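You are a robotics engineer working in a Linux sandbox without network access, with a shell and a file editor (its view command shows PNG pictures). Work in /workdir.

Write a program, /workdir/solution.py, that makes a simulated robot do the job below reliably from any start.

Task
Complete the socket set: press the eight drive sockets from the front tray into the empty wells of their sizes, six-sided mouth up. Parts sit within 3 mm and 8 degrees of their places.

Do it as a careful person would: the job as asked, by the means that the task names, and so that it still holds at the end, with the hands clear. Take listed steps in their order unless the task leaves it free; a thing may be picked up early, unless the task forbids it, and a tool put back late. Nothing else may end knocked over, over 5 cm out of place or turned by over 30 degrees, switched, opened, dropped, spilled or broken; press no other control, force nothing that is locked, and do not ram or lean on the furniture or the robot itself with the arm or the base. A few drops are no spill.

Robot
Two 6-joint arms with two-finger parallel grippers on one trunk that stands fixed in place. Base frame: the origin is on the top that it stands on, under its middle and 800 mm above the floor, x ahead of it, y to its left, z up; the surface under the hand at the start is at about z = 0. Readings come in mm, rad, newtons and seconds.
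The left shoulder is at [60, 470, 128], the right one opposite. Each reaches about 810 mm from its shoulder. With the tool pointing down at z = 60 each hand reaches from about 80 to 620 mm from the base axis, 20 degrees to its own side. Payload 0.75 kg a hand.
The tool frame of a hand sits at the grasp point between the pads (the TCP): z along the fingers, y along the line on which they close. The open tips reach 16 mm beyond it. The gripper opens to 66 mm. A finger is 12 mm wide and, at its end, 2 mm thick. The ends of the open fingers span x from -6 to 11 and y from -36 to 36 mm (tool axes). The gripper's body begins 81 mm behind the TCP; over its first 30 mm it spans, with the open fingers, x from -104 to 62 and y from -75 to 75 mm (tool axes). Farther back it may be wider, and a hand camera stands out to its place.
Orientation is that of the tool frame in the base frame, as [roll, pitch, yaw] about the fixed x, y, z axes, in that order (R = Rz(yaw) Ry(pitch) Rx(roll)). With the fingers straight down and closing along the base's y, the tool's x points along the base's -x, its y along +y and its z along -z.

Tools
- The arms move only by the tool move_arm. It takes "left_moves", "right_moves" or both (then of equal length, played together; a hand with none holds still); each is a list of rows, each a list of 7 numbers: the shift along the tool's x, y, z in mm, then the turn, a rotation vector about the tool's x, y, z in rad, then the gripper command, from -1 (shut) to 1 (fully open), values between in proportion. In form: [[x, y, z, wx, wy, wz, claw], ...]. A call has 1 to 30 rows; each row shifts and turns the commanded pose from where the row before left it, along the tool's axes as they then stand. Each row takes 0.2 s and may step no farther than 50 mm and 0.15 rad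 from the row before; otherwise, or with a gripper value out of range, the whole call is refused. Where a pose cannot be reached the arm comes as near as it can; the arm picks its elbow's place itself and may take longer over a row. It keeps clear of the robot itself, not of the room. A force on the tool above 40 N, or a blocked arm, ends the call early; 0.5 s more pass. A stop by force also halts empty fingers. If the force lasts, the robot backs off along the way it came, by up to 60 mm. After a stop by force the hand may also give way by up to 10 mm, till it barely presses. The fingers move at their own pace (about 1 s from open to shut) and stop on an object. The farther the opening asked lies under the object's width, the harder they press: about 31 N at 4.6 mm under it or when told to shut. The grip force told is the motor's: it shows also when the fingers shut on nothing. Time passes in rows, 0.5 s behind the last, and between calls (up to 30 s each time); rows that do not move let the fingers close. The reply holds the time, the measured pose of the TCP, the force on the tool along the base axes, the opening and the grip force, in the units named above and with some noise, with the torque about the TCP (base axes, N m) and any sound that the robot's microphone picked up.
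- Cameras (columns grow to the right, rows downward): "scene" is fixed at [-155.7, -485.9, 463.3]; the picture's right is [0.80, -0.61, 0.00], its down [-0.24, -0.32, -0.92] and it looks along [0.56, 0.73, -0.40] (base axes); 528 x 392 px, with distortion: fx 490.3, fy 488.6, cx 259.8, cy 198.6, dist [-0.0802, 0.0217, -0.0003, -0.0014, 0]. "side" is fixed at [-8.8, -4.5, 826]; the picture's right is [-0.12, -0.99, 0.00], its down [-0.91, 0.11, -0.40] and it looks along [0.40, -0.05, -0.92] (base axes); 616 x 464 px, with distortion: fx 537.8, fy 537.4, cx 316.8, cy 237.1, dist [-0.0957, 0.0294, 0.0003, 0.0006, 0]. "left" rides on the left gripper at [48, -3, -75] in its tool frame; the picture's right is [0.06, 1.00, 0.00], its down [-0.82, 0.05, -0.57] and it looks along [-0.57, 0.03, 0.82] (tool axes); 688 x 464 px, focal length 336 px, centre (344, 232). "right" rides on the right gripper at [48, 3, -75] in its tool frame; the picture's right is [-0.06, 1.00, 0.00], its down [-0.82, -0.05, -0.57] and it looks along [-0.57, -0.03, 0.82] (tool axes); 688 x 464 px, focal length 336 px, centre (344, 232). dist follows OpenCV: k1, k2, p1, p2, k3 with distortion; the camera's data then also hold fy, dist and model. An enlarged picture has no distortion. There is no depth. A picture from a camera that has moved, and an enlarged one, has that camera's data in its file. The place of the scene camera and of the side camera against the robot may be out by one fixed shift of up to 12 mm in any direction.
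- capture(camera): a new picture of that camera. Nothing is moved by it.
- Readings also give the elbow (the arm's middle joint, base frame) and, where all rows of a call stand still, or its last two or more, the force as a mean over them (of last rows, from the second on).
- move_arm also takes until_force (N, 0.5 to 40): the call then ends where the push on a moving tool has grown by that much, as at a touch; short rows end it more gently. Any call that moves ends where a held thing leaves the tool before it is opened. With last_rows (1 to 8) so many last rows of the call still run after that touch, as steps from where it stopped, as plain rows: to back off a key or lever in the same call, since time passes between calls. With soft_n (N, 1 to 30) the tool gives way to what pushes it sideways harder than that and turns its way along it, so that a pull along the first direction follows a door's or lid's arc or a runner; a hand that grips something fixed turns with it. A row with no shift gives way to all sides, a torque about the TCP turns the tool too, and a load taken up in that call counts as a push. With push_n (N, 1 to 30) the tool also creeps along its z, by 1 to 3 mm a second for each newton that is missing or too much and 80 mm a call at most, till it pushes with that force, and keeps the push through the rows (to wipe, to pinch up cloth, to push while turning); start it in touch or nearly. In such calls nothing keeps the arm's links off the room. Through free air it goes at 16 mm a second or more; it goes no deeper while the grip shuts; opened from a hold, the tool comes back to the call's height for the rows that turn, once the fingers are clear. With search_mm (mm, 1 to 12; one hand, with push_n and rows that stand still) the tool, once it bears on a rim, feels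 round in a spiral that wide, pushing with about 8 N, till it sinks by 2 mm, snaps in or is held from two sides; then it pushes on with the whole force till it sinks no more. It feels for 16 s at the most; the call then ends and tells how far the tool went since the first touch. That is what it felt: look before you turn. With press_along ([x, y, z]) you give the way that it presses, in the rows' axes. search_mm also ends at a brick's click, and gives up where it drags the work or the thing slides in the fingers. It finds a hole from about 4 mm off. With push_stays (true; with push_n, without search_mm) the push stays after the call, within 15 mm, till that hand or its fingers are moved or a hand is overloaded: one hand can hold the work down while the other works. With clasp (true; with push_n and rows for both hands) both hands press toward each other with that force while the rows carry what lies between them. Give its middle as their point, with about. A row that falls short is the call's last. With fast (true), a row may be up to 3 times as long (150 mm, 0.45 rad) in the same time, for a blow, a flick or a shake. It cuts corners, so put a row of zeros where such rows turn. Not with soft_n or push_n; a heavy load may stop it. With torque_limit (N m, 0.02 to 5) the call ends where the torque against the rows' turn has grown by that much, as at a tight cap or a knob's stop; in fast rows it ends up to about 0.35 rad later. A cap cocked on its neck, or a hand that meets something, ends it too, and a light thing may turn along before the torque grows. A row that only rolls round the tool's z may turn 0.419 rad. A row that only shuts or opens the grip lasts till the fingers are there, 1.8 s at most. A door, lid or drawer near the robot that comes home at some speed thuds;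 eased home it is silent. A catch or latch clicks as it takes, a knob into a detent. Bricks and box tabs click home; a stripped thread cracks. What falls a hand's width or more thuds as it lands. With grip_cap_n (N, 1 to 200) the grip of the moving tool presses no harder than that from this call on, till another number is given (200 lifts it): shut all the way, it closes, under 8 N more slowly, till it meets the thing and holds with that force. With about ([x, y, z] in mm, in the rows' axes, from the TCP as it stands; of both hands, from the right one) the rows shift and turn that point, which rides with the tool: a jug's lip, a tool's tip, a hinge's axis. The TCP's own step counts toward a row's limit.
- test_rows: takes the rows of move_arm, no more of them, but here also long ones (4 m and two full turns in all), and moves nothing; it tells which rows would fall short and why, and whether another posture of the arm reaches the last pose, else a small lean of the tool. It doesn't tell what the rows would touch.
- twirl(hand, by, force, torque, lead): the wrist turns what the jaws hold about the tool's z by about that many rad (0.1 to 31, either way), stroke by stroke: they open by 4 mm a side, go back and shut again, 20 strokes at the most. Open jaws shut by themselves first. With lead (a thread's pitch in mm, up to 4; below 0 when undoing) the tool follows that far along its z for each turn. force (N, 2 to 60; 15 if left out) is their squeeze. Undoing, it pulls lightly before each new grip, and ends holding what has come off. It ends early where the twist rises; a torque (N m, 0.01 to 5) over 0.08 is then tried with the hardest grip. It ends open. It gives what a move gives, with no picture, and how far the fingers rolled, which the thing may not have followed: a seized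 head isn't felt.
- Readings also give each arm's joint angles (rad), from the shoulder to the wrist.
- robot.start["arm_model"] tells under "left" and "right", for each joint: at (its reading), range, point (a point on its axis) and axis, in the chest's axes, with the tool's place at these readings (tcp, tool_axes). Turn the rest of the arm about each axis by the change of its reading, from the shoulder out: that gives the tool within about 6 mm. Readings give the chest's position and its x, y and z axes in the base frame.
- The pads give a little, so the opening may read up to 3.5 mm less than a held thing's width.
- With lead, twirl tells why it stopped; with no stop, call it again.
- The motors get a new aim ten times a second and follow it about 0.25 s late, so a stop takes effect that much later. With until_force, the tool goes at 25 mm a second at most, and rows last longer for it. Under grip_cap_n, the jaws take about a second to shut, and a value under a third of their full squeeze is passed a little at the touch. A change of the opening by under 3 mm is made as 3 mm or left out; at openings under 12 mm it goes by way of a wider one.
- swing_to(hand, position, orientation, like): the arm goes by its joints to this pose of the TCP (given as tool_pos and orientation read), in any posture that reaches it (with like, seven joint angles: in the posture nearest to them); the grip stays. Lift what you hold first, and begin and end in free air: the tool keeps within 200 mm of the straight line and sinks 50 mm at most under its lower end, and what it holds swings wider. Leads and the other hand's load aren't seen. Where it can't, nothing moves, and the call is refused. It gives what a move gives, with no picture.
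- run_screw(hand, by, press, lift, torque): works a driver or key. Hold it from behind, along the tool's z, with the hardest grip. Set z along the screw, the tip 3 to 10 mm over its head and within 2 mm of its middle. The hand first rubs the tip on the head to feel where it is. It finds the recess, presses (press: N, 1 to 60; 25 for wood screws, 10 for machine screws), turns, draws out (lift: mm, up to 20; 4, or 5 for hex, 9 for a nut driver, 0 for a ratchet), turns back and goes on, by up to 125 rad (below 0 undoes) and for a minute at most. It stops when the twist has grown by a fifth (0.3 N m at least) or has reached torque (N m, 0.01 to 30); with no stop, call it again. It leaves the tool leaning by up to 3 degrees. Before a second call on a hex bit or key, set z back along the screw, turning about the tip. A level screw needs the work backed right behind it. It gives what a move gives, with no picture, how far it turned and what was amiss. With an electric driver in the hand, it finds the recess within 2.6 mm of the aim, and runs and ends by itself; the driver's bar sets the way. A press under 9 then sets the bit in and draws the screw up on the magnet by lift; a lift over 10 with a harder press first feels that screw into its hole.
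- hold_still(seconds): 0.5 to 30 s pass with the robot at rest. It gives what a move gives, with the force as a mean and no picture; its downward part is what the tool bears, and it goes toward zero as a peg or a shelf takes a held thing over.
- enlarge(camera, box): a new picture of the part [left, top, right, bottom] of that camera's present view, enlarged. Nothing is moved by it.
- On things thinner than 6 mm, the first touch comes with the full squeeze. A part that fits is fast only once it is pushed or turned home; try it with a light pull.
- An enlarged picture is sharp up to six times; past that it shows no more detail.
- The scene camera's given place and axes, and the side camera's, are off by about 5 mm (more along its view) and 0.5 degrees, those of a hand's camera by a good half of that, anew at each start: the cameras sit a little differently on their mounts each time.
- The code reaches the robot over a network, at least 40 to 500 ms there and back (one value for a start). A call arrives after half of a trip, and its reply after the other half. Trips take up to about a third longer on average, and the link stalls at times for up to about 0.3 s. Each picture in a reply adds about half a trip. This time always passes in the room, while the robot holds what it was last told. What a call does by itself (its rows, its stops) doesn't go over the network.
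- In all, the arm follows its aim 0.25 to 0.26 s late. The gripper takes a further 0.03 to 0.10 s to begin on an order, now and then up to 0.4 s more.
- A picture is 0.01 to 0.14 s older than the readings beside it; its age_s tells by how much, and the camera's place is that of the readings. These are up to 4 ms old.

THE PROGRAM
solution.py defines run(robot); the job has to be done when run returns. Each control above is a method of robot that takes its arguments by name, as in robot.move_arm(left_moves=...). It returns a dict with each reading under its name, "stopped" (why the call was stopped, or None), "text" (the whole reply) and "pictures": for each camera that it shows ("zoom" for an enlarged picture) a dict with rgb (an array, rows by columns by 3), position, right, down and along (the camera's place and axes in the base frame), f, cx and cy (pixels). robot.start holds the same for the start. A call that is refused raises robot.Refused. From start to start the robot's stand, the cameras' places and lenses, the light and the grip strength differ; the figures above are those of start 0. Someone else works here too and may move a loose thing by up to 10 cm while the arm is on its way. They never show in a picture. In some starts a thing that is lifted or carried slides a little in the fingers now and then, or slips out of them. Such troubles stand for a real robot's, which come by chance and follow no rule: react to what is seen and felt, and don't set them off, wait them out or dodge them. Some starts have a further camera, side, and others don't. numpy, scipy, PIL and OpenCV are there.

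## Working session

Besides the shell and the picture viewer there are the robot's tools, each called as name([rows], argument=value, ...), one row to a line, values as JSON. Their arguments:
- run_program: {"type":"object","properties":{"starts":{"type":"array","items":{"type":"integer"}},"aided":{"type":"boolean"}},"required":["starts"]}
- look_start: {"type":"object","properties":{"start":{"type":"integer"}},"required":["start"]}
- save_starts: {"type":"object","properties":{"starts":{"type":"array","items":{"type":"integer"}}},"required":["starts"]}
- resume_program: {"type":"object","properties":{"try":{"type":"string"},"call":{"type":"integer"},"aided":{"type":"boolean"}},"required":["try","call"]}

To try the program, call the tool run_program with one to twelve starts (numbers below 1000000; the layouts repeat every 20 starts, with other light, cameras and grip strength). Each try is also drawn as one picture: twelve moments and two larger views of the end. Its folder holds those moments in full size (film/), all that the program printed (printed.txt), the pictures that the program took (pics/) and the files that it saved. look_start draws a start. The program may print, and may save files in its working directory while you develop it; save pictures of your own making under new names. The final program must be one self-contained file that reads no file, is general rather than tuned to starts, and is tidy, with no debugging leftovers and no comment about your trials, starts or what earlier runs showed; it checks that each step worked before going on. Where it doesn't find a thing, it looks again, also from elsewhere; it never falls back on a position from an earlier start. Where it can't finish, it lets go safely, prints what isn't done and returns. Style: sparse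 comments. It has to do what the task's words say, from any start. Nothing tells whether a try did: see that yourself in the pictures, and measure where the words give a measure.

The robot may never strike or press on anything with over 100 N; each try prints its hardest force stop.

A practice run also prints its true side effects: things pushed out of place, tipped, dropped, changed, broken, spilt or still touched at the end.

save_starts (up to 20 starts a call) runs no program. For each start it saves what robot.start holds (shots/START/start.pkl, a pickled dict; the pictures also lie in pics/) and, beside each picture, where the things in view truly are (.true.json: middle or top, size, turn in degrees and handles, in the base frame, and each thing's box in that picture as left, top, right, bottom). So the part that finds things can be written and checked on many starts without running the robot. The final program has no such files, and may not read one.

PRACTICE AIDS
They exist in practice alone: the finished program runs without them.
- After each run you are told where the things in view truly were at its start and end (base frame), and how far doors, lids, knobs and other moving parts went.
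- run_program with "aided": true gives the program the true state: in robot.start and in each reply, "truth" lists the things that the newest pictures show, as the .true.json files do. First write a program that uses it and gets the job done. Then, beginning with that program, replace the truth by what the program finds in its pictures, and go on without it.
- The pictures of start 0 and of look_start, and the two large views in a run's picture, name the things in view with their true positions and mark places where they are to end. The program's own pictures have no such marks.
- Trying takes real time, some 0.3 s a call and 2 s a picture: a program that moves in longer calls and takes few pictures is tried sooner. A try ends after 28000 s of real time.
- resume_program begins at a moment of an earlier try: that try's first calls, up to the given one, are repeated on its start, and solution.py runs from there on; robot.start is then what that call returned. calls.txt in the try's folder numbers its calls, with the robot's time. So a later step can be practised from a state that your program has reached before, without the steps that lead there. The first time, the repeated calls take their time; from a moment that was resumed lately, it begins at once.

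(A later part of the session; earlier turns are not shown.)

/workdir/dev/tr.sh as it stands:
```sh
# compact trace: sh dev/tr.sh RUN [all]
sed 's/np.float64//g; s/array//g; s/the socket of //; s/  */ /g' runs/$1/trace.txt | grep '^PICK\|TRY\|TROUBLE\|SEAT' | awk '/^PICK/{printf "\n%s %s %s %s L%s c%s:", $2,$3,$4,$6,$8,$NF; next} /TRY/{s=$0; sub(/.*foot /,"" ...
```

run_program(starts=[40,41,42,43,44,45,46,47,48,49,50,51])

```text
start 40: the program ran to its end; ended at 823 s after 540 calls; force stops 0; side effects: none; picture: runs/047_start40/film.png
truly, at the start (base frame, mm): three-eighths drive socket middle [311.0, 108.0, 23.0], turned -90.0 degrees; three-eighths drive socket middle [310.0, -64.0, 23.0], turned -90.0 degrees; three-eighths drive socket middle [310.0, 22.0, 23.0], turned 83.0 degrees; three-eighths drive socket middle [329.0, 151.0, 21.0], turned 83.0 degrees; three-eighths drive socket middle [310.0, -150.0, 21.0], turned 78.0 degrees; three-eighths drive socket middle [328.0, -21.0, 21.0], turned 87.0 degrees; quarter drive socket middle [329.0, 65.0, 20.0], turned 80.0 degrees; quarter drive socket middle [320.0, -116.0, 20.0], turned -9.0 degrees; small ratchet reversing lever middle [401.0, 144.0, 36.0], turned to -24.0 degrees (shut -24.0, open 24.0); quarter drive socket middle [279.0, -218.0, 26.0], turned -173.0 degrees; small ratchet release button middle [402.0, 163.0, 36.0], slid to -0.0 (shut 0.0, open 2.0); quarter drive socket middle [264.0, -218.0, 26.0], turned -21.0 degrees; quarter drive socket middle [294.0, -218.0, 26.0], turned 159.0 degrees; quarter drive socket middle [309.0, -218.0, 26.0], turned -12.0 degrees; quarter drive socket middle [307.0, 220.0, 26.0], turned -105.0 degrees; quarter drive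 socket middle [324.0, 220.0, 26.0], turned 90.0 degrees
truly, at the end (base frame, mm): three-eighths drive socket middle [508.0, 30.0, 23.0], turned -76.0 degrees; three-eighths drive socket middle [509.0, 96.0, 23.0], turned -120.0 degrees; three-eighths drive socket middle [509.0, -56.0, 23.0], turned 111.0 degrees; three-eighths drive socket middle [512.0, 174.0, 25.0], turned 39.0 degrees; three-eighths drive socket middle [513.0, -151.0, 25.0], turned 119.0 degrees; three-eighths drive socket middle [488.0, 218.0, 25.0], turned 150.0 degrees; quarter drive socket middle [325.0, -218.0, 26.0], turned 12.0 degrees; quarter drive socket middle [278.0, 220.0, 26.0], turned 53.0 degrees; flange nut middle [310.0, 282.0, 23.0], turned -90.0 degrees; wide stud washer middle [310.0, 282.0, 19.0], turned -90.0 degrees; steel parts dish middle [320.0, -430.0, 21.0], turned -90.0 degrees; quarter drive socket middle [294.0, -218.0, 26.0], turned 159.0 degrees; quarter drive socket middle [279.0, -218.0, 26.0], turned -173.0 degrees; quarter drive socket middle [309.0, -218.0, 26.0], turned -12.0 degrees; quarter drive socket middle [264.0, -218.0, 26.0], turned -21.0 degrees; quarter drive socket middle [292.0, 220.0, 26.0], turned 36.0 degrees
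truly, parts that move: small ratchet reversing lever turns from -24 (shut) to 24 (open) degrees: -24 at the start, -24 to -24 on the way, -24 at the end; small ratchet release button slides from 0 (shut) to 2 (open) mm: -0 at the start, -0 to -0 on the way, -0 at the end; large ratchet release button slides from 0 (shut) to 2 (open) mm: -0 at the start, -0 to -0 on the way, -0 at the end; large ratchet reversing lever turns from -24 (shut) to 24 (open) degrees: -24 at the start, -24 to -24 on the way, -24 at the end
all 8 sockets are seated

start 41: the program ran to its end; ended at 927 s after 572 calls; force stops 0; side effects: none; picture: runs/047_start41/film.png
truly, at the start (base frame, mm): three-eighths drive socket middle [261.0, 58.0, 23.0], turned -90.0 degrees; three-eighths drive socket middle [260.0, -114.0, 23.0], turned -90.0 degrees; three-eighths drive socket middle [260.0, -28.0, 23.0], turned 83.0 degrees; three-eighths drive socket middle [279.0, 101.0, 21.0], turned 83.0 degrees; three-eighths drive socket middle [260.0, -200.0, 21.0], turned 78.0 degrees; three-eighths drive socket middle [278.0, -71.0, 21.0], turned 87.0 degrees; quarter drive socket middle [279.0, 15.0, 20.0], turned 80.0 degrees; quarter drive socket middle [270.0, -166.0, 20.0], turned -9.0 degrees; quarter drive socket middle [350.0, -268.0, 26.0], turned 6.0 degrees; quarter drive socket middle [329.0, -268.0, 26.0], turned -115.0 degrees; quarter drive socket middle [310.0, -268.0, 26.0], turned 87.0 degrees; three-eighths drive socket middle [390.0, -268.0, 25.0], turned 120.0 degrees; quarter drive socket middle [292.0, -268.0, 26.0], turned 153.0 degrees; nylon pouch middle [383.0, -156.0, 28.0]; small ratchet reversing lever middle [351.0, 94.0, 36.0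], turned to -24.0 degrees (shut -24.0, open 24.0); three-eighths drive socket middle [412.0, -268.0, 25.0], turned -112.0 degrees
truly, at the end (base frame, mm): three-eighths drive socket middle [458.0, -19.0, 23.0], turned -70.0 degrees; three-eighths drive socket middle [459.0, 47.0, 23.0], turned -110.0 degrees; three-eighths drive socket middle [459.0, -106.0, 23.0], turned 107.0 degrees; three-eighths drive socket middle [462.0, 124.0, 25.0], turned 55.0 degrees; three-eighths drive socket middle [463.0, -201.0, 25.0], turned 119.0 degrees; three-eighths drive socket middle [438.0, 167.0, 25.0], turned 149.0 degrees; quarter drive socket middle [275.0, -268.0, 26.0], turned 15.0 degrees; quarter drive socket middle [228.0, 170.0, 26.0], turned 20.0 degrees; quarter drive socket middle [292.0, -268.0, 26.0], turned 153.0 degrees; quarter drive socket middle [310.0, -268.0, 26.0], turned 87.0 degrees; quarter drive socket middle [259.0, -268.0, 26.0], turned -12.0 degrees; pressure sensor middle [440.0, 450.0, 94.0], turned -90.0 degrees; quarter drive socket middle [244.0, -268.0, 26.0], turned 159.0 degrees; quarter drive socket middle [329.0, -268.0, 26.0], turned -115.0 degrees; quarter drive socket middle [229.0, -268.0, 26.0], turned -173.0 degrees; quarter drive socket middle [350.0, -268.0, 26.0], turned 6.0 degrees
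truly, parts that move: small ratchet reversing lever turns from -24 (shut) to 24 (open) degrees: -24 at the start, -24 to -24 on the way, -24 at the end; small ratchet release button slides from 0 (shut) to 2 (open) mm: -0 at the start, -0 to -0 on the way, -0 at the end; large ratchet release button slides from 0 (shut) to 2 (open) mm: -0 at the start, -0 to -0 on the way, -0 at the end; large ratchet reversing lever turns from -24 (shut) to 24 (open) degrees: -24 at the start, -24 to -24 on the way, -24 at the end
the socket of 11 x 25 mm goes back for a new grasp
all 8 sockets are seated

start 42: the program ran to its end; ended at 786 s after 597 calls; force stops 0; side effects: none; picture: runs/047_start42/film.png
truly, at the start (base frame, mm): three-eighths drive socket middle [261.0, 108.0, 23.0], turned -90.0 degrees; three-eighths drive socket middle [260.0, -64.0, 23.0], turned -90.0 degrees; three-eighths drive socket middle [260.0, 22.0, 23.0], turned 83.0 degrees; three-eighths drive socket middle [279.0, 151.0, 21.0], turned 83.0 degrees; three-eighths drive socket middle [260.0, -150.0, 21.0], turned 78.0 degrees; three-eighths drive socket middle [278.0, -21.0, 21.0], turned 87.0 degrees; quarter drive socket middle [279.0, 65.0, 20.0], turned 80.0 degrees; quarter drive socket middle [270.0, -116.0, 20.0], turned -9.0 degrees; small ratchet reversing lever middle [351.0, 144.0, 36.0], turned to -24.0 degrees (shut -24.0, open 24.0); small ratchet release button middle [352.0, 163.0, 36.0], slid to -0.0 (shut 0.0, open 2.0); small ratchet middle [352.0, 102.0, 30.0], turned -90.0 degrees; nylon pouch middle [383.0, -106.0, 28.0]; large ratchet reversing lever middle [419.0, 142.0, 36.0], turned to -24.0 degrees (shut -24.0, open 24.0); large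 ratchet release button middle [421.0, 166.0, 36.0], slid to -0.0 (shut 0.0, open 2.0); quarter drive socket middle [329.0, 220.0, 26.0], turned -42.0 degrees; quarter drive socket middle [351.0, 218.0, 26.0], turned 150.0 degrees
truly, at the end (base frame, mm): three-eighths drive socket middle [458.0, 30.0, 23.0], turned -123.0 degrees; three-eighths drive socket middle [459.0, 96.0, 23.0], turned -111.0 degrees; three-eighths drive socket middle [459.0, -56.0, 23.0], turned 103.0 degrees; three-eighths drive socket middle [462.0, 175.0, 25.0], turned 47.0 degrees; three-eighths drive socket middle [463.0, -151.0, 25.0], turned 108.0 degrees; three-eighths drive socket middle [438.0, 217.0, 25.0], turned 149.0 degrees; quarter drive socket middle [275.0, -218.0, 26.0], turned 10.0 degrees; quarter drive socket middle [228.0, 220.0, 26.0], turned 59.0 degrees; flange nut middle [260.0, 282.0, 23.0], turned -90.0 degrees; wide stud washer middle [260.0, 282.0, 19.0], turned -90.0 degrees; steel parts dish middle [270.0, -430.0, 21.0], turned -90.0 degrees; quarter drive socket middle [291.0, 220.0, 26.0], turned 88.0 degrees; quarter drive socket middle [274.0, 220.0, 26.0], turned 90.0 degrees; quarter drive socket middle [310.0, 220.0, 26.0], turned 89.0 degrees; quarter drive socket middle [257.0, 220.0, 26.0], turned -105.0 degrees; quarter drive socket middle [242.0, 220.0, 26.0], turned 36.0 degrees
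truly, parts that move: small ratchet reversing lever turns from -24 (shut) to 24 (open) degrees: -24 at the start, -24 to -24 on the way, -24 at the end; small ratchet release button slides from 0 (shut) to 2 (open) mm: -0 at the start, -0 to -0 on the way, -0 at the end; large ratchet reversing lever turns from -24 (shut) to 24 (open) degrees: -24 at the start, -24 to -24 on the way, -24 at the end; large ratchet release button slides from 0 (shut) to 2 (open) mm: -0 at the start, -0 to -0 on the way, -0 at the end
all 8 sockets are seated

start 43: the program ran to its end; ended at 809 s after 531 calls; force stops 0; side effects: none; picture: runs/047_start43/film.png
truly, at the start (base frame, mm): three-eighths drive socket middle [311.0, 108.0, 23.0], turned -90.0 degrees; three-eighths drive socket middle [310.0, -64.0, 23.0], turned -90.0 degrees; three-eighths drive socket middle [310.0, 22.0, 23.0], turned 83.0 degrees; three-eighths drive socket middle [329.0, 151.0, 21.0], turned 83.0 degrees; three-eighths drive socket middle [310.0, -150.0, 21.0], turned 78.0 degrees; three-eighths drive socket middle [328.0, -21.0, 21.0], turned 87.0 degrees; quarter drive socket middle [329.0, 65.0, 20.0], turned 80.0 degrees; quarter drive socket middle [320.0, -116.0, 20.0], turned -9.0 degrees; quarter drive socket middle [309.0, -218.0, 26.0], turned -12.0 degrees; quarter drive socket middle [342.0, -218.0, 26.0], turned 153.0 degrees; quarter drive socket middle [294.0, -218.0, 26.0], turned 159.0 degrees; quarter drive socket middle [360.0, -218.0, 26.0], turned 87.0 degrees; quarter drive socket middle [279.0, -218.0, 26.0], turned -173.0 degrees; small ratchet reversing lever middle [401.0, 144.0, 36.0], turned to -24.0 degrees (shut -24.0, open 24.0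); quarter drive socket middle [264.0, -218.0, 26.0], turned -21.0 degrees; quarter drive socket middle [379.0, -218.0, 26.0], turned -115.0 degrees
truly, at the end (base frame, mm): three-eighths drive socket middle [508.0, 29.0, 23.0], turned -79.0 degrees; three-eighths drive socket middle [509.0, 96.0, 23.0], turned -120.0 degrees; three-eighths drive socket middle [509.0, -56.0, 23.0], turned 117.0 degrees; three-eighths drive socket middle [511.0, 175.0, 25.0], turned 40.0 degrees; three-eighths drive socket middle [513.0, -151.0, 25.0], turned 120.0 degrees; three-eighths drive socket middle [488.0, 217.0, 25.0], turned 149.0 degrees; quarter drive socket middle [325.0, -218.0, 26.0], turned 16.0 degrees; quarter drive socket middle [278.0, 220.0, 26.0], turned 54.0 degrees; flange nut middle [310.0, 282.0, 23.0], turned -90.0 degrees; wide stud washer middle [310.0, 282.0, 19.0], turned -90.0 degrees; quarter drive socket middle [292.0, 220.0, 26.0], turned 36.0 degrees; quarter drive socket middle [264.0, 220.0, 26.0], turned 98.0 degrees; quarter drive socket middle [307.0, 220.0, 26.0], turned -105.0 degrees; steel parts dish middle [320.0, -430.0, 21.0], turned -90.0 degrees; quarter drive socket middle [279.0, -218.0, 26.0], turned -173.0 degrees; quarter drive socket middle [294.0, -218.0, 26.0], turned 159.0 degrees
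truly, parts that move: small ratchet reversing lever turns from -24 (shut) to 24 (open) degrees: -24 at the start, -24 to -24 on the way, -24 at the end; small ratchet release button slides from 0 (shut) to 2 (open) mm: -0 at the start, -0 to -0 on the way, -0 at the end; large ratchet release button slides from 0 (shut) to 2 (open) mm: -0 at the start, -0 to -0 on the way, -0 at the end; large ratchet reversing lever turns from -24 (shut) to 24 (open) degrees: -24 at the start, -24 to -24 on the way, -24 at the end
all 8 sockets are seated

start 44: the program ran to its end; ended at 1092 s after 741 calls; force stops 0; side effects: none; picture: runs/047_start44/film.png
truly, at the start (base frame, mm): three-eighths drive socket middle [261.0, 58.0, 23.0], turned -90.0 degrees; three-eighths drive socket middle [260.0, -114.0, 23.0], turned -90.0 degrees; three-eighths drive socket middle [260.0, -28.0, 23.0], turned 83.0 degrees; three-eighths drive socket middle [279.0, 101.0, 21.0], turned 83.0 degrees; three-eighths drive socket middle [260.0, -200.0, 21.0], turned 78.0 degrees; three-eighths drive socket middle [278.0, -71.0, 21.0], turned 87.0 degrees; quarter drive socket middle [279.0, 15.0, 20.0], turned 80.0 degrees; quarter drive socket middle [270.0, -166.0, 20.0], turned -9.0 degrees; small ratchet reversing lever middle [351.0, 94.0, 36.0], turned to -24.0 degrees (shut -24.0, open 24.0); small ratchet release button middle [352.0, 113.0, 36.0], slid to -0.0 (shut 0.0, open 2.0); small ratchet middle [352.0, 52.0, 30.0], turned -90.0 degrees; large ratchet reversing lever middle [419.0, 92.0, 36.0], turned to -24.0 degrees (shut -24.0, open 24.0); large ratchet release button middle [421.0, 116.0, 36.0], slid to -0.0 (shut 0.0, open 2.0); quarter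 drive socket middle [351.0, 168.0, 26.0], turned 150.0 degrees; quarter drive socket middle [329.0, 170.0, 26.0], turned -42.0 degrees; quarter drive socket middle [310.0, 170.0, 26.0], turned 89.0 degrees
truly, at the end (base frame, mm): three-eighths drive socket middle [457.0, -20.0, 23.0], turned -68.0 degrees; three-eighths drive socket middle [459.0, 46.0, 23.0], turned -17.0 degrees; three-eighths drive socket middle [459.0, -107.0, 23.0], turned 109.0 degrees; three-eighths drive socket middle [462.0, 124.0, 25.0], turned 58.0 degrees; three-eighths drive socket middle [463.0, -201.0, 25.0], turned 120.0 degrees; three-eighths drive socket middle [438.0, 167.0, 25.0], turned 150.0 degrees; quarter drive socket middle [275.0, -268.0, 26.0], turned 15.0 degrees; quarter drive socket middle [228.0, 171.0, 26.0], turned 30.0 degrees; quarter drive socket middle [292.0, -268.0, 26.0], turned 153.0 degrees; quarter drive socket middle [259.0, -268.0, 26.0], turned -12.0 degrees; quarter drive socket middle [244.0, -268.0, 26.0], turned 159.0 degrees; quarter drive socket middle [310.0, -268.0, 26.0], turned 87.0 degrees; quarter drive socket middle [229.0, -268.0, 26.0], turned -173.0 degrees; quarter drive socket middle [329.0, -268.0, 26.0], turned -115.0 degrees; quarter drive socket middle [214.0, -268.0, 26.0], turned -21.0 degrees; flange nut middle [260.0, 232.0, 23.0], turned -90.0 degrees
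truly, parts that move: small ratchet reversing lever turns from -24 (shut) to 24 (open) degrees: -24 at the start, -24 to -24 on the way, -24 at the end; small ratchet release button slides from 0 (shut) to 2 (open) mm: -0 at the start, -0 to -0 on the way, -0 at the end; large ratchet reversing lever turns from -24 (shut) to 24 (open) degrees: -24 at the start, -24 to -24 on the way, -24 at the end; large ratchet release button slides from 0 (shut) to 2 (open) mm: -0 at the start, -0 to -0 on the way, -0 at the end
a move fell short: stopped in row 14 (left hand): the held thing left the tool; the commanded pose is now the measured one
the socket of 11 x 25 mm goes back for a new grasp
all 8 sockets are seated

start 45: the program ran to its end; ended at 711 s after 527 calls; force stops 0; side effects: none; picture: runs/047_start45/film.png
truly, at the start (base frame, mm): three-eighths drive socket middle [261.0, 108.0, 23.0], turned -90.0 degrees; three-eighths drive socket middle [260.0, -64.0, 23.0], turned -90.0 degrees; three-eighths drive socket middle [260.0, 22.0, 23.0], turned 83.0 degrees; three-eighths drive socket middle [279.0, 151.0, 21.0], turned 83.0 degrees; three-eighths drive socket middle [260.0, -150.0, 21.0], turned 78.0 degrees; three-eighths drive socket middle [278.0, -21.0, 21.0], turned 87.0 degrees; quarter drive socket middle [279.0, 65.0, 20.0], turned 80.0 degrees; quarter drive socket middle [270.0, -116.0, 20.0], turned -9.0 degrees; small ratchet reversing lever middle [351.0, 144.0, 36.0], turned to -24.0 degrees (shut -24.0, open 24.0); small ratchet release button middle [352.0, 163.0, 36.0], slid to -0.0 (shut 0.0, open 2.0); small ratchet middle [352.0, 102.0, 30.0], turned -90.0 degrees; large ratchet reversing lever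 middle [419.0, 142.0, 36.0], turned to -24.0 degrees (shut -24.0, open 24.0); large ratchet release button middle [421.0, 166.0, 36.0], slid to -0.0 (shut 0.0, open 2.0); quarter drive socket middle [329.0, 220.0, 26.0], turned -42.0 degrees; quarter drive socket middle [310.0, 220.0, 26.0], turned 89.0 degrees; quarter drive socket middle [351.0, 218.0, 26.0], turned 150.0 degrees
truly, at the end (base frame, mm): three-eighths drive socket middle [457.0, 30.0, 23.0], turned -122.0 degrees; three-eighths drive socket middle [459.0, 97.0, 23.0], turned -110.0 degrees; three-eighths drive socket middle [460.0, -57.0, 23.0], turned 102.0 degrees; three-eighths drive socket middle [461.0, 175.0, 25.0], turned 49.0 degrees; three-eighths drive socket middle [463.0, -151.0, 25.0], turned 105.0 degrees; three-eighths drive socket middle [438.0, 217.0, 25.0], turned 152.0 degrees; quarter drive socket middle [275.0, -218.0, 26.0], turned 12.0 degrees; quarter drive socket middle [228.0, 221.0, 26.0], turned 61.0 degrees; flange nut middle [260.0, 282.0, 23.0], turned -90.0 degrees; wide stud washer middle [260.0, 282.0, 19.0], turned -90.0 degrees; flange nut middle [371.0, 278.0, 23.0], turned -90.0 degrees; quarter drive socket middle [293.0, -218.0, 26.0], turned 153.0 degrees; quarter drive socket middle [310.0, -218.0, 26.0], turned 87.0 degrees; steel parts dish middle [270.0, -430.0, 21.0], turned -90.0 degrees; wide stud washer middle [371.0, 278.0, 19.0], turned -90.0 degrees; quarter drive socket middle [329.0, -218.0, 26.0], turned -115.0 degrees
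truly, parts that move: small ratchet reversing lever turns from -24 (shut) to 24 (open) degrees: -24 at the start, -24 to -24 on the way, -24 at the end; small ratchet release button slides from 0 (shut) to 2 (open) mm: -0 at the start, -0 to -0 on the way, -0 at the end; large ratchet reversing lever turns from -24 (shut) to 24 (open) degrees: -24 at the start, -24 to -24 on the way, -24 at the end; large ratchet release button slides from 0 (shut) to 2 (open) mm: -0 at the start, -0 to -0 on the way, -0 at the end
all 8 sockets are seated

start 46: the program ran to its end; ended at 1074 s after 652 calls; force stops 0; side effects: none; picture: runs/047_start46/film.png
truly, at the start (base frame, mm): three-eighths drive socket middle [311.0, 108.0, 23.0], turned -90.0 degrees; three-eighths drive socket middle [310.0, -64.0, 23.0], turned -90.0 degrees; three-eighths drive socket middle [310.0, 22.0, 23.0], turned 83.0 degrees; three-eighths drive socket middle [329.0, 151.0, 21.0], turned 83.0 degrees; three-eighths drive socket middle [310.0, -150.0, 21.0], turned 78.0 degrees; three-eighths drive socket middle [328.0, -21.0, 21.0], turned 87.0 degrees; quarter drive socket middle [329.0, 65.0, 20.0], turned 80.0 degrees; quarter drive socket middle [320.0, -116.0, 20.0], turned -9.0 degrees; small ratchet release button middle [402.0, 163.0, 36.0], slid to -0.0 (shut 0.0, open 2.0); small ratchet reversing lever middle [401.0, 144.0, 36.0], turned to -24.0 degrees (shut -24.0, open 24.0); quarter drive socket middle [379.0, 220.0, 26.0], turned -42.0 degrees; quarter drive socket middle [360.0, 220.0, 26.0], turned 89.0 degrees; quarter drive socket middle [401.0, 218.0, 26.0], turned 150.0 degrees; quarter drive socket middle [341.0, 220.0, 26.0], turned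 88.0 degrees; small ratchet middle [402.0, 102.0, 30.0], turned -90.0 degrees; quarter drive socket middle [324.0, 220.0, 26.0], turned 90.0 degrees
truly, at the end (base frame, mm): three-eighths drive socket middle [508.0, 30.0, 23.0], turned -74.0 degrees; three-eighths drive socket middle [509.0, 96.0, 23.0], turned -120.0 degrees; three-eighths drive socket middle [509.0, -56.0, 23.0], turned 109.0 degrees; three-eighths drive socket middle [512.0, 174.0, 25.0], turned 39.0 degrees; three-eighths drive socket middle [513.0, -151.0, 25.0], turned 120.0 degrees; three-eighths drive socket middle [488.0, 217.0, 25.0], turned 151.0 degrees; quarter drive socket middle [325.0, -218.0, 26.0], turned 14.0 degrees; quarter drive socket middle [279.0, 221.0, 26.0], turned 56.0 degrees; flange nut middle [310.0, 282.0, 23.0], turned -90.0 degrees; wide stud washer middle [310.0, 282.0, 19.0], turned -90.0 degrees; quarter drive socket middle [294.0, -218.0, 26.0], turned 159.0 degrees; quarter drive socket middle [279.0, -218.0, 26.0], turned -173.0 degrees; steel parts dish middle [320.0, -430.0, 21.0], turned -90.0 degrees; quarter drive socket middle [309.0, -218.0, 26.0], turned -12.0 degrees; quarter drive socket middle [264.0, -218.0, 26.0], turned -21.0 degrees; quarter drive socket middle [292.0, 220.0, 26.0], turned 36.0 degrees
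truly, parts that move: small ratchet release button slides from 0 (shut) to 2 (open) mm: -0 at the start, -0 to -0 on the way, -0 at the end; small ratchet reversing lever turns from -24 (shut) to 24 (open) degrees: -24 at the start, -24 to -24 on the way, -24 at the end; large ratchet release button slides from 0 (shut) to 2 (open) mm: -0 at the start, -0 to -0 on the way, -0 at the end; large ratchet reversing lever turns from -24 (shut) to 24 (open) degrees: -24 at the start, -24 to -24 on the way, -24 at the end
the pictures of the two hands do not fit together
only 5 empty wells were found
all 8 sockets are seated

start 47: the program ran to its end; ended at 1012 s after 722 calls; force stops 0; side effects: none; picture: runs/047_start47/film.png
truly, at the start (base frame, mm): three-eighths drive socket middle [261.0, 58.0, 23.0], turned -90.0 degrees; three-eighths drive socket middle [260.0, -114.0, 23.0], turned -90.0 degrees; three-eighths drive socket middle [260.0, -28.0, 23.0], turned 83.0 degrees; three-eighths drive socket middle [279.0, 101.0, 21.0], turned 83.0 degrees; three-eighths drive socket middle [260.0, -200.0, 21.0], turned 78.0 degrees; three-eighths drive socket middle [278.0, -71.0, 21.0], turned 87.0 degrees; quarter drive socket middle [279.0, 15.0, 20.0], turned 80.0 degrees; quarter drive socket middle [270.0, -166.0, 20.0], turned -9.0 degrees; small ratchet reversing lever middle [351.0, 94.0, 36.0], turned to -24.0 degrees (shut -24.0, open 24.0); small ratchet middle [352.0, 52.0, 30.0], turned -90.0 degrees; small ratchet release button middle [352.0, 113.0, 36.0], slid to -0.0 (shut 0.0, open 2.0); large ratchet reversing lever middle [419.0, 92.0, 36.0], turned to -24.0 degrees (shut -24.0, open 24.0); three-eighths drive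 socket middle [390.0, -268.0, 25.0], turned 120.0 degrees; three-eighths drive socket middle [412.0, -268.0, 25.0], turned -112.0 degrees; quarter drive socket middle [350.0, -268.0, 26.0], turned 6.0 degrees; large ratchet release button middle [421.0, 116.0, 36.0], slid to -0.0 (shut 0.0, open 2.0)
truly, at the end (base frame, mm): three-eighths drive socket middle [458.0, -20.0, 23.0], turned -73.0 degrees; three-eighths drive socket middle [459.0, 46.0, 23.0], turned -108.0 degrees; three-eighths drive socket middle [460.0, -106.0, 23.0], turned 105.0 degrees; three-eighths drive socket middle [462.0, 124.0, 25.0], turned 54.0 degrees; three-eighths drive socket middle [463.0, -201.0, 25.0], turned 114.0 degrees; three-eighths drive socket middle [438.0, 167.0, 25.0], turned 152.0 degrees; quarter drive socket middle [275.0, -268.0, 26.0], turned 10.0 degrees; quarter drive socket middle [228.0, 170.0, 26.0], turned 23.0 degrees; quarter drive socket middle [293.0, -268.0, 26.0], turned 153.0 degrees; quarter drive socket middle [310.0, -268.0, 26.0], turned 87.0 degrees; quarter drive socket middle [259.0, -268.0, 26.0], turned -12.0 degrees; quarter drive socket middle [244.0, -268.0, 26.0], turned 159.0 degrees; quarter drive socket middle [329.0, -268.0, 26.0], turned -115.0 degrees; quarter drive socket middle [229.0, -268.0, 26.0], turned -173.0 degrees; pressure sensor middle [440.0, 450.0, 94.0], turned -90.0 degrees; quarter drive socket middle [350.0, -268.0, 26.0], turned 6.0 degrees
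truly, parts that move: small ratchet reversing lever turns from -24 (shut) to 24 (open) degrees: -24 at the start, -24 to -24 on the way, -24 at the end; small ratchet release button slides from 0 (shut) to 2 (open) mm: -0 at the start, -0 to -0 on the way, -0 at the end; large ratchet reversing lever turns from -24 (shut) to 24 (open) degrees: -24 at the start, -24 to -24 on the way, -24 at the end; large ratchet release button slides from 0 (shut) to 2 (open) mm: -0 at the start, -0 to -0 on the way, -0 at the end
the socket of 28 x 30 mm is not where it was
the socket of 11 x 25 mm goes back for a new grasp
the socket of 27 x 30 mm goes back for a new grasp
all 8 sockets are seated

start 48: the program ran to its end; ended at 738 s after 578 calls; force stops 0; side effects: none; picture: runs/047_start48/film.png
truly, at the start (base frame, mm): three-eighths drive socket middle [261.0, 108.0, 23.0], turned -90.0 degrees; three-eighths drive socket middle [260.0, -64.0, 23.0], turned -90.0 degrees; three-eighths drive socket middle [260.0, 22.0, 23.0], turned 83.0 degrees; three-eighths drive socket middle [279.0, 151.0, 21.0], turned 83.0 degrees; three-eighths drive socket middle [260.0, -150.0, 21.0], turned 78.0 degrees; three-eighths drive socket middle [278.0, -21.0, 21.0], turned 87.0 degrees; quarter drive socket middle [279.0, 65.0, 20.0], turned 80.0 degrees; quarter drive socket middle [270.0, -116.0, 20.0], turned -9.0 degrees; small ratchet release button middle [352.0, 163.0, 36.0], slid to -0.0 (shut 0.0, open 2.0); small ratchet reversing lever middle [351.0, 144.0, 36.0], turned to -24.0 degrees (shut -24.0, open 24.0); quarter drive socket middle [310.0, 220.0, 26.0], turned 89.0 degrees; quarter drive socket middle [291.0, 220.0, 26.0],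 turned 88.0 degrees; quarter drive socket middle [259.0, -218.0, 26.0], turned -12.0 degrees; quarter drive socket middle [329.0, 220.0, 26.0], turned -42.0 degrees; quarter drive socket middle [244.0, -218.0, 26.0], turned 159.0 degrees; small ratchet middle [352.0, 102.0, 30.0], turned -90.0 degrees
truly, at the end (base frame, mm): three-eighths drive socket middle [458.0, 29.0, 23.0], turned -121.0 degrees; three-eighths drive socket middle [459.0, 96.0, 23.0], turned -111.0 degrees; three-eighths drive socket middle [459.0, -56.0, 23.0], turned 105.0 degrees; three-eighths drive socket middle [461.0, 175.0, 25.0], turned 47.0 degrees; three-eighths drive socket middle [463.0, -151.0, 25.0], turned 61.0 degrees; three-eighths drive socket middle [438.0, 217.0, 25.0], turned 149.0 degrees; quarter drive socket middle [275.0, -218.0, 26.0], turned 10.0 degrees; quarter drive socket middle [229.0, 220.0, 26.0], turned 55.0 degrees; flange nut middle [260.0, 282.0, 23.0], turned -90.0 degrees; wide stud washer middle [260.0, 282.0, 19.0], turned -90.0 degrees; flange nut middle [371.0, 278.0, 23.0], turned -90.0 degrees; steel parts dish middle [270.0, -430.0, 21.0], turned -90.0 degrees; wide stud washer middle [371.0, 278.0, 19.0], turned -90.0 degrees; quarter drive socket middle [292.0, -218.0, 26.0], turned 153.0 degrees; quarter drive socket middle [291.0, 220.0, 26.0], turned 88.0 degrees; quarter drive socket middle [274.0, 220.0, 26.0], turned 90.0 degrees
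truly, parts that move: small ratchet release button slides from 0 (shut) to 2 (open) mm: -0 at the start, -0 to -0 on the way, -0 at the end; small ratchet reversing lever turns from -24 (shut) to 24 (open) degrees: -24 at the start, -24 to -24 on the way, -24 at the end; large ratchet release button slides from 0 (shut) to 2 (open) mm: -0 at the start, -0 to -0 on the way, -0 at the end; large ratchet reversing lever turns from -24 (shut) to 24 (open) degrees: -24 at the start, -24 to -24 on the way, -24 at the end
the socket of 18 x 27 mm goes back for a new grasp
all 8 sockets are seated

start 49: the program ran to its end; ended at 785 s after 518 calls; force stops 0; side effects: none; picture: runs/047_start49/film.png
truly, at the start (base frame, mm): three-eighths drive socket middle [311.0, 108.0, 23.0], turned -90.0 degrees; three-eighths drive socket middle [310.0, -64.0, 23.0], turned -90.0 degrees; three-eighths drive socket middle [310.0, 22.0, 23.0], turned 83.0 degrees; three-eighths drive socket middle [329.0, 151.0, 21.0], turned 83.0 degrees; three-eighths drive socket middle [310.0, -150.0, 21.0], turned 78.0 degrees; three-eighths drive socket middle [328.0, -21.0, 21.0], turned 87.0 degrees; quarter drive socket middle [329.0, 65.0, 20.0], turned 80.0 degrees; quarter drive socket middle [320.0, -116.0, 20.0], turned -9.0 degrees; small ratchet reversing lever middle [401.0, 144.0, 36.0], turned to -24.0 degrees (shut -24.0, open 24.0); small ratchet release button middle [402.0, 163.0, 36.0], slid to -0.0 (shut 0.0, open 2.0); small ratchet middle [402.0, 102.0, 30.0], turned -90.0 degrees; quarter drive socket middle [323.0, 220.0, 26.0], turned 90.0 degrees; quarter drive socket middle [307.0, 220.0, 26.0], turned -105.0 degrees; quarter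 drive socket middle [341.0, 220.0, 26.0], turned 88.0 degrees; quarter drive socket middle [292.0, 220.0, 26.0], turned 36.0 degrees; nylon pouch middle [433.0, -106.0, 28.0]
truly, at the end (base frame, mm): three-eighths drive socket middle [508.0, 30.0, 23.0], turned -77.0 degrees; three-eighths drive socket middle [508.0, 97.0, 23.0], turned -122.0 degrees; three-eighths drive socket middle [510.0, -56.0, 23.0], turned 109.0 degrees; three-eighths drive socket middle [511.0, 174.0, 25.0], turned 41.0 degrees; three-eighths drive socket middle [513.0, -151.0, 25.0], turned 119.0 degrees; three-eighths drive socket middle [487.0, 218.0, 25.0], turned 148.0 degrees; quarter drive socket middle [325.0, -218.0, 26.0], turned 15.0 degrees; quarter drive socket middle [280.0, 221.0, 26.0], turned 60.0 degrees; flange nut middle [310.0, 282.0, 23.0], turned -90.0 degrees; wide stud washer middle [310.0, 282.0, 19.0], turned -90.0 degrees; quarter drive socket middle [293.0, 220.0, 26.0], turned 36.0 degrees; quarter drive socket middle [279.0, -218.0, 26.0], turned -173.0 degrees; quarter drive socket middle [294.0, -218.0, 26.0], turned 159.0 degrees; quarter drive socket middle [264.0, 220.0, 26.0], turned 98.0 degrees; steel parts dish middle [320.0, -430.0, 21.0], turned -90.0 degrees; quarter drive socket middle [307.0, 220.0, 26.0], turned -105.0 degrees
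truly, parts that move: small ratchet reversing lever turns from -24 (shut) to 24 (open) degrees: -24 at the start, -24 to -24 on the way, -24 at the end; small ratchet release button slides from 0 (shut) to 2 (open) mm: -0 at the start, -0 to -0 on the way, -0 at the end; large ratchet release button slides from 0 (shut) to 2 (open) mm: -0 at the start, -0 to -0 on the way, -0 at the end; large ratchet reversing lever turns from -24 (shut) to 24 (open) degrees: -24 at the start, -24 to -24 on the way, -24 at the end
all 8 sockets are seated

start 50: the program ran to its end; ended at 847 s after 570 calls; force stops 0; side effects: none; picture: runs/047_start50/film.png
truly, at the start (base frame, mm): three-eighths drive socket middle [261.0, 58.0, 23.0], turned -90.0 degrees; three-eighths drive socket middle [260.0, -114.0, 23.0], turned -90.0 degrees; three-eighths drive socket middle [260.0, -28.0, 23.0], turned 83.0 degrees; three-eighths drive socket middle [279.0, 101.0, 21.0], turned 83.0 degrees; three-eighths drive socket middle [260.0, -200.0, 21.0], turned 78.0 degrees; three-eighths drive socket middle [278.0, -71.0, 21.0], turned 87.0 degrees; quarter drive socket middle [279.0, 15.0, 20.0], turned 80.0 degrees; quarter drive socket middle [270.0, -166.0, 20.0], turned -9.0 degrees; small ratchet reversing lever middle [351.0, 94.0, 36.0], turned to -24.0 degrees (shut -24.0, open 24.0); small ratchet release button middle [352.0, 113.0, 36.0], slid to -0.0 (shut 0.0, open 2.0); small ratchet middle [352.0, 52.0, 30.0], turned -90.0 degrees; large ratchet reversing lever middle [419.0, 92.0, 36.0], turned to -24.0 degrees (shut -24.0, open 24.0); quarter drive socket middle [350.0, -268.0, 26.0], turned 6.0 degrees; large ratchet release button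 middle [421.0, 116.0, 36.0], slid to -0.0 (shut 0.0, open 2.0); nylon pouch middle [383.0, -156.0, 28.0]; quarter drive socket middle [329.0, -268.0, 26.0], turned -115.0 degrees
truly, at the end (base frame, mm): three-eighths drive socket middle [458.0, -20.0, 23.0], turned -65.0 degrees; three-eighths drive socket middle [459.0, 46.0, 23.0], turned -104.0 degrees; three-eighths drive socket middle [459.0, -107.0, 23.0], turned 109.0 degrees; three-eighths drive socket middle [461.0, 124.0, 25.0], turned 61.0 degrees; three-eighths drive socket middle [462.0, -202.0, 25.0], turned 121.0 degrees; three-eighths drive socket middle [437.0, 167.0, 25.0], turned 151.0 degrees; quarter drive socket middle [275.0, -268.0, 26.0], turned 13.0 degrees; quarter drive socket middle [228.0, 170.0, 26.0], turned 10.0 degrees; quarter drive socket middle [292.0, -268.0, 26.0], turned 153.0 degrees; quarter drive socket middle [310.0, -268.0, 26.0], turned 87.0 degrees; quarter drive socket middle [259.0, -268.0, 26.0], turned -12.0 degrees; quarter drive socket middle [244.0, -268.0, 26.0], turned 159.0 degrees; quarter drive socket middle [329.0, -268.0, 26.0], turned -115.0 degrees; quarter drive socket middle [229.0, -268.0, 26.0], turned -173.0 degrees; quarter drive socket middle [350.0, -268.0, 26.0], turned 6.0 degrees; quarter drive socket middle [214.0, -268.0, 26.0], turned -21.0 degrees
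truly, parts that move: small ratchet reversing lever turns from -24 (shut) to 24 (open) degrees: -24 at the start, -24 to -24 on the way, -24 at the end; small ratchet release button slides from 0 (shut) to 2 (open) mm: -0 at the start, -0 to -0 on the way, -0 at the end; large ratchet reversing lever turns from -24 (shut) to 24 (open) degrees: -24 at the start, -24 to -24 on the way, -24 at the end; large ratchet release button slides from 0 (shut) to 2 (open) mm: -0 at the start, -0 to -0 on the way, -0 at the end
the socket of 11 x 25 mm goes back for a new grasp
all 8 sockets are seated

start 51: the program ran to its end; ended at 933 s after 552 calls; force stops 0; side effects: none; picture: runs/047_start51/film.png
truly, at the start (base frame, mm): three-eighths drive socket middle [261.0, 108.0, 23.0], turned -90.0 degrees; three-eighths drive socket middle [260.0, -64.0, 23.0], turned -90.0 degrees; three-eighths drive socket middle [260.0, 22.0, 23.0], turned 83.0 degrees; three-eighths drive socket middle [279.0, 151.0, 21.0], turned 83.0 degrees; three-eighths drive socket middle [260.0, -150.0, 21.0], turned 78.0 degrees; three-eighths drive socket middle [278.0, -21.0, 21.0], turned 87.0 degrees; quarter drive socket middle [279.0, 65.0, 20.0], turned 80.0 degrees; quarter drive socket middle [270.0, -116.0, 20.0], turned -9.0 degrees; nylon pouch middle [383.0, -106.0, 28.0]; quarter drive socket middle [329.0, -218.0, 26.0], turned -115.0 degrees; quarter drive socket middle [310.0, -218.0, 26.0], turned 87.0 degrees; quarter drive socket middle [350.0, -218.0, 26.0], turned 6.0 degrees; quarter drive socket middle [292.0, -218.0, 26.0], turned 153.0 degrees; three-eighths drive socket middle [390.0, -218.0, 25.0], turned 120.0 degrees; quarter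 drive socket middle [259.0, -218.0, 26.0], turned -12.0 degrees; quarter drive socket middle [244.0, -218.0, 26.0], turned 159.0 degrees
truly, at the end (base frame, mm): three-eighths drive socket middle [458.0, 29.0, 23.0], turned -122.0 degrees; three-eighths drive socket middle [459.0, 97.0, 23.0], turned -111.0 degrees; three-eighths drive socket middle [460.0, -56.0, 23.0], turned 99.0 degrees; three-eighths drive socket middle [461.0, 174.0, 25.0], turned 47.0 degrees; three-eighths drive socket middle [463.0, -151.0, 25.0], turned 104.0 degrees; three-eighths drive socket middle [437.0, 217.0, 25.0], turned 149.0 degrees; quarter drive socket middle [275.0, -218.0, 26.0], turned 13.0 degrees; quarter drive socket middle [230.0, 220.0, 26.0], turned 56.0 degrees; flange nut middle [260.0, 282.0, 23.0], turned -90.0 degrees; wide stud washer middle [260.0, 282.0, 19.0], turned -90.0 degrees; steel parts dish middle [270.0, -430.0, 21.0], turned -90.0 degrees; quarter drive socket middle [292.0, -218.0, 26.0], turned 153.0 degrees; quarter drive socket middle [310.0, -218.0, 26.0], turned 87.0 degrees; quarter drive socket middle [329.0, -218.0, 26.0], turned -115.0 degrees; quarter drive socket middle [291.0, 220.0, 26.0], turned 88.0 degrees; quarter drive socket middle [274.0, 220.0, 26.0], turned 90.0 degrees
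truly, parts that move: small ratchet reversing lever turns from -24 (shut) to 24 (open) degrees: -24 at the start, -24 to -24 on the way, -24 at the end; small ratchet release button slides from 0 (shut) to 2 (open) mm: -0 at the start, -0 to -0 on the way, -0 at the end; large ratchet release button slides from 0 (shut) to 2 (open) mm: -0 at the start, -0 to -0 on the way, -0 at the end; large ratchet reversing lever turns from -24 (shut) to 24 (open) degrees: -24 at the start, -24 to -24 on the way, -24 at the end
all 8 sockets are seated
```

```bash
cd /workdir; cp solution.py dev/solution_047.py; ls runs/047_start49 runs/047_start49/film | head -60; ls runs/047_start49/pics | wc -l; ls runs/047_start49/pics | tail -5; tail -3 runs/047_start49/calls.txt | cut -c1-300; python - <<'E'
import json,glob
f=sorted(glob.glob('/workdir/shots/*/pics/*true.json'))[0]
print(f); d=json.load(open(f)); print(type(d)); 
for t in (d if isinstance(d,list) else d.get('things',[]))[:3]: print(t)
E
grep SEAT runs/037_start2*/trace.txt runs/037_start31/trace.txt | sed 's/np.float64//g; s/array//g; s/  */ /g' | awk '{print}' | cut -c1-200 | grep ' 11\.\| 12\.\| 14\.' | head -30
```

```text
runs/047_start49:
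calls.txt
film
film.png
pics
printed.txt
solution.py

runs/047_start49/film:
00_0s.png
01_36s.png
02_59s.png
03_98s.png
04_128s.png
05_193s.png
06_242s.png
07_337s.png
08_416s.png
09_572s.png
10_670s.png
11_785s.png
174
530_right.png
549_zoom.json
549_zoom.png
567_zoom.json
567_zoom.png
516 777.8 s enlarge
517 783.2 s move_arm
518 785.1 s move_arm
/workdir/shots/0/pics/000_left.true.json
<class 'dict'>
{'name': 'three-eighths drive socket', 'centre': [311.0, 108.0, 23.0], 'size': [30.0, 30.0, 30.0], 'yaw': -90.0, 'tilt': 0, 'foot_top_z': [8.0, 38.0], 'box': [301, 15, 345, 69]}
{'name': 'three-eighths drive socket', 'centre': [310.0, -64.0, 23.0], 'size': [27.0, 27.0, 30.0], 'yaw': -90.0, 'tilt': 0, 'foot_top_z': [8.0, 38.0], 'box': [24, 0, 98, 42]}
{'name': 'three-eighths drive socket', 'centre': [310.0, 22.0, 23.0], 'size': [24.0, 24.0, 30.0], 'yaw': 83.0, 'tilt': 0, 'foot_top_z': [8.0, 38.0], 'box': [169, 7, 220, 51]}
runs/037_start20/trace.txt: SEAT level 38.6 (([1.06, 0.39, 0. ]), 'mid 11.58 12.43 oval 0.007 cover 0.83') ([509.0, 97.0, 23.0], 0, 27.0)
runs/037_start20/trace.txt: SEAT level 38.0 (([ 1.77, -0.01, 0. ]), 'mid 5.18 5.78 oval 0.014 cover 0.90') ([280.0, 220.0, 26.0], 0, 12.0)
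runs/037_start20/trace.txt: SEAT level 38.6 (([ 0.32, -0.52, 0. ]), 'mid 13.28 14.13 oval 0.003 cover 0.90') ([507.0, 30.0, 23.0], 0, 30.0)
runs/037_start20/trace.txt: SEAT level 38.1 (([0.16, 0.16, 0. ]), 'mid 6.36 6.97 oval 0.020 cover 0.69') ([325.0, -218.0, 26.0], 0, 14.0)
runs/037_start20/trace.txt: SEAT level 38.6 (([0.88, 0.02, 0. ]), 'mid 9.96 11.21 oval 0.025 cover 0.60') ([510.0, -56.0, 23.0], 0, 24.0)
runs/037_start24/trace.txt: SEAT level 36.2 (([ 0.05, -0.31, 0. ]), 'mid 11.67 12.56 oval 0.007 cover 0.88') ([458.0, 47.0, 23.0], 0, 27.0)
runs/037_start24/trace.txt: SEAT level 39.1 (([-0.12, -0.7 , 0. ]), 'mid 12.86 14.25 oval 0.022 cover 0.56') ([457.0, -20.0, 23.0], 0, 30.0)
runs/037_start24/trace.txt: SEAT level 39.1 (([0.83, 0.34, 0. ]), 'mid 10.44 11.37 oval 0.003 cover 0.77') ([460.0, -106.0, 23.0], 0, 24.0)
runs/037_start25/trace.txt: SEAT level 38.5 (([ 0.96, -0.42, 0. ]), 'mid 13.20 14.12 oval 0.007 cover 0.79') ([458.0, 30.0, 23.0], 0, 30.0)
runs/037_start25/trace.txt: SEAT level 38.4 (([ 0.89, -0.18, 0. ]), 'mid 11.60 12.38 oval 0.007 cover 0.83') ([459.0, 97.0, 23.0], 0, 27.0)
runs/037_start25/trace.txt: SEAT level 37.9 (([0. , 0.28, 0. ]), 'mid 5.15 5.69 oval 0.013 cover 0.88') ([228.0, 220.0, 26.0], 0, 12.0)
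runs/037_start25/trace.txt: SEAT level 38.5 (([0.11, 0.61, 0. ]), 'mid 10.42 11.16 oval 0.004 cover 0.81') ([459.0, -56.0, 23.0], 0, 24.0)
runs/037_start27/trace.txt: SEAT level 38.6 (([ 0.96, -0.01, 0. ]), 'mid 10.38 11.17 oval 0.007 cover 0.75') ([460.0, -107.0, 23.0], 0, 24.0)
runs/037_start27/trace.txt: SEAT level 38.4 (([ 0.55, -0.66, 0. ]), 'mid 6.37 6.96 oval 0.006 cover 0.88') ([275.0, -268.0, 26.0], 0, 14.0)
runs/037_start27/trace.txt: SEAT level 35.3 (([-0.36, -0.79, 0. ]), 'mid 11.64 12.36 oval 0.007 cover 0.92') ([458.0, 46.0, 23.0], 0, 27.0)
runs/037_start27/trace.txt: SEAT level 38.3 (([0.45, 0.35, 0. ]), 'mid 5.17 5.70 oval 0.010 cover 0.92') ([228.0, 170.0, 26.0], 0, 12.0)
runs/037_start29/trace.txt: SEAT level 38.3 (([-0.13, 0.28, 0. ]), 'mid 5.18 5.79 oval 0.011 cover 0.90') ([278.0, 220.0, 26.0], 0, 12.0)
runs/037_start29/trace.txt: SEAT level 38.4 (([ 0.76, -0.16, 0. ]), 'mid 11.59 12.46 oval 0.009 cover 0.77') ([509.0, 97.0, 23.0], 0, 27.0)
runs/037_start29/trace.txt: SEAT level 38.3 (([1.03, 0.4 , 0. ]), 'mid 13.24 14.05 oval 0.003 cover 0.79') ([508.0, 30.0, 23.0], 0, 30.0)
runs/037_start29/trace.txt: SEAT level 38.5 (([-0.04, -0.23, 0. ]), 'mid 6.43 6.93 oval 0.006 cover 0.85') ([325.0, -218.0, 26.0], 0, 14.0)
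runs/037_start29/trace.txt: SEAT level 38.4 (([ 0.89, -0.23, 0. ]), 'mid 9.91 11.22 oval 0.024 cover 0.65') ([509.0, -56.0, 23.0], 0, 24.0)
runs/037_start31/trace.txt: SEAT level 38.9 (([ 0.31, -0.42, 0. ]), 'mid 11.66 12.55 oval 0.008 cover 0.85') ([459.0, 97.0, 23.0], 0, 27.0)
runs/037_start31/trace.txt: SEAT level 39.2 (([ 0.26, -0.66, 0. ]), 'mid 13.33 14.20 oval 0.007 cover 0.85') ([457.0, 29.0, 23.0], 0, 30.0)
runs/037_start31/trace.txt: SEAT level 38.7 (([ 1.21, -0.19, 0. ]), 'mid 5.19 5.97 oval 0.012 cover 0.85') ([229.0, 220.0, 26.0], 0, 12.0)
runs/037_start31/trace.txt: SEAT level 38.8 (([ 0.41, -0.72, 0. ]), 'mid 6.42 7.17 oval 0.019 cover 0.79') ([275.0, -219.0, 26.0], 0, 14.0)
runs/037_start31/trace.txt: SEAT level 38.6 (([1.12, 0.6 , 0. ]), 'mid 10.41 11.40 oval 0.004 cover 0.85') ([460.0, -56.0, 23.0], 0, 24.0)
```

```bash
cd /workdir && cat runs/037_*/trace.txt | grep 'TRY' | sed 's/np.float64//g; s/array//g; s/  */ /g' | grep -o 'tilt [0-9.]* (\[[^)]*)' | head -12; echo; cat runs/037_*/trace.txt | grep SEAT | grep -o '\], [0-9]*, [0-9.]*)$' | sort | uniq -c; ls runs/047_start46/pics | head -80 | tr '\n' ' '; ls dev
```

```text
tilt 5.5 ([509.0, 96.0, 46.0], 6, 27.0)
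tilt 4.3 ([507.0, 97.0, 36.0], 5, 27.0)
tilt 5.4 ([277.0, 219.0, 35.0], 6, 12.0)
tilt 4.4 ([506.0, 31.0, 35.0], 4, 30.0)
tilt 5.1 ([488.0, 216.0, 36.0], 5, 17.0)
tilt 4.8 ([510.0, 175.0, 35.0], 5, 21.0)
tilt 4.6 ([324.0, -218.0, 45.0], 5, 14.0)
tilt 8.4 ([326.0, -216.0, 39.0], 9, 14.0)
tilt 5.4 ([325.0, -217.0, 34.0], 6, 14.0)
tilt 4.4 ([511.0, -152.0, 36.0], 4, 19.0)
tilt 5.5 ([509.0, -56.0, 46.0], 6, 24.0)
tilt 4.2 ([508.0, -57.0, 35.0], 4, 24.0)

      5 ], 0, 12.0)
      2 ], 0, 13.0)
      4 ], 0, 14.0)
      1 ], 0, 16.0)
      6 ], 0, 17.0)
      5 ], 0, 19.0)
      6 ], 0, 21.0)
      6 ], 0, 24.0)
      6 ], 0, 27.0)
      5 ], 0, 30.0)
000_left.json 000_left.png 000_right.json 000_right.png 000_scene.json 000_scene.png 000_side.json 000_side.png 005_left.json 005_left.png 009_left.json 009_left.png 012_left.json 012_left.png 016_left.json 016_left.png 020_left.json 020_left.png 023_left.json 023_left.png 027_left.json 027_left.png 031_left.json 031_left.png 037_right.json 037_right.png 040_right.json 040_right.png 044_right.json 044_right.png 048_right.json 048_right.png 051_right.json 051_right.png 055_right.json 055_right.png 059_right.json 059_right.png 062_right.json 062_right.png 069_left.json 069_left.png 072_left.json 072_left.png 076_left.json 076_left.png 080_left.json 080_left.png 083_left.json 083_left.png 087_left.json 087_left.png 090_left.json 090_left.png 094_left.json 094_left.png 099_right.json 099_right.png 103_right.json 103_right.png 106_right.json 106_right.png 110_right.json 110_right.png 113_right.json 113_right.png 117_right.json 117_right.png 120_right.json 120_right.png 124_right.json 124_right.png 127_zoom.json 127_zoom.png 131_zoom.json 131_zoom.png 134_zoom.json 134_zoom.png 138_zoom.json 138_zoom.png base.py
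cs.py
d1.pkl
d2.pkl
drop.py
e1.py
e2.py
e3.py
e4.py
e5.py
e6.py
e7.py
e8.py
exp1.py
exp2.py
exp3.py
exp4.py
exp5.py
exp6.py
exp7.py
exp8.py
exp9.py
fake.py
final.sh
full.py
hook.py
kin.py
lab.py
mk.sh
q1.py
q2.py
q3.py
q4.py
q5.py
q6.py
q7.py
rp.py
sheet.py
snap.py
solution_047.py
src_025
src_026
src_033
src_037
src_041
src_046
src_old1
t1.py
t2.py
t3.py
t4.py
t5.py
t6.py
topple.py
tr.sh
tr2.sh
u1.py
u10.py
u11.py
u12.py
u13.py
u14.py
u15.py
u2.py
u3.py
u4.py
u5.py
u6.py
u7.py
u8.py
u9.py
vis.py
w1.py
w2.py
w3.py
w4.py
w5.py
w6.py
w7.py
w8.py
w9.py
x1.py
y1.py
y2.py
y3.py
y4.py
y5.py
z1.py
z10.py
z11.py
z2.py
z3.py
z4.py
z5.py
z6.py
z7.py
z8.py
z9.py
```

```bash
cd /workdir && cat dev/sheet.py | head -30; cat dev/rp.py | head -60; python - <<'E'
import cv2,numpy as np,glob
fs=sorted(f for f in glob.glob('/workdir/runs/047_start46/pics/*.png') if 0<int(f.split('/')[-1][:3])<=62)
ims=[cv2.resize(cv2.imread(f),(400,270),interpolation=cv2.INTER_AREA) for f in fs]
cv2.imwrite('/workdir/v/s46.png',np.vstack([np.hstack(ims[i:i+4]) for i in range(0,16,4)]))
E
```

```text
import sys, cv2, numpy as np
from rp import pics_of
ims = [p['rgb'] for p in pics_of('runs/' + sys.argv[1])]
print(len(ims))
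sel = [ims[int(k)] for k in sys.argv[2:]]
n = 2 if len(sel) <= 4 else 3
w = 1032 // n; h = int(w * 464 / 688)
sel = [cv2.resize(i, (w, h), interpolation=cv2.INTER_AREA) for i in sel]
while len(sel) % n: sel.append(sel[0] * 0)
cv2.imwrite('v/a.png', np.vstack([np.hstack(sel[i:i+n]) for i in range(0, len(sel), n)])[..., ::-1])
import pickle, glob, time, sys
import numpy as np
np.set_printoptions(suppress=True, linewidth=160, precision=2)
def load_src(g):
    for f in sorted(glob.glob('/workdir/src/*.py')):
        exec(compile(open(f).read(), f, 'exec'), g)
class Replay:
    class Refused(Exception): pass
        s.start, s.log = pickle.load(open(path + '/log.pkl', 'rb')); s.i = 0
    def __getattr__(s, name):
        def call(**kw):
            n, k, rep = s.log[s.i]; s.i += 1
            assert n == name, (n, name, s.i)
            return rep
        return call
def load_all(g, *files):
    load_src(g)
    for f in ('dev/hook.py',) + files: exec(compile(open('/workdir/' + f).read(), f, 'exec'), g)
def pics_of(path):
    s, log = pickle.load(open(path + '/log.pkl', 'rb'))
    return [list(r['pictures'].values())[0] for n, k, r in log if r.get('pictures')]
```

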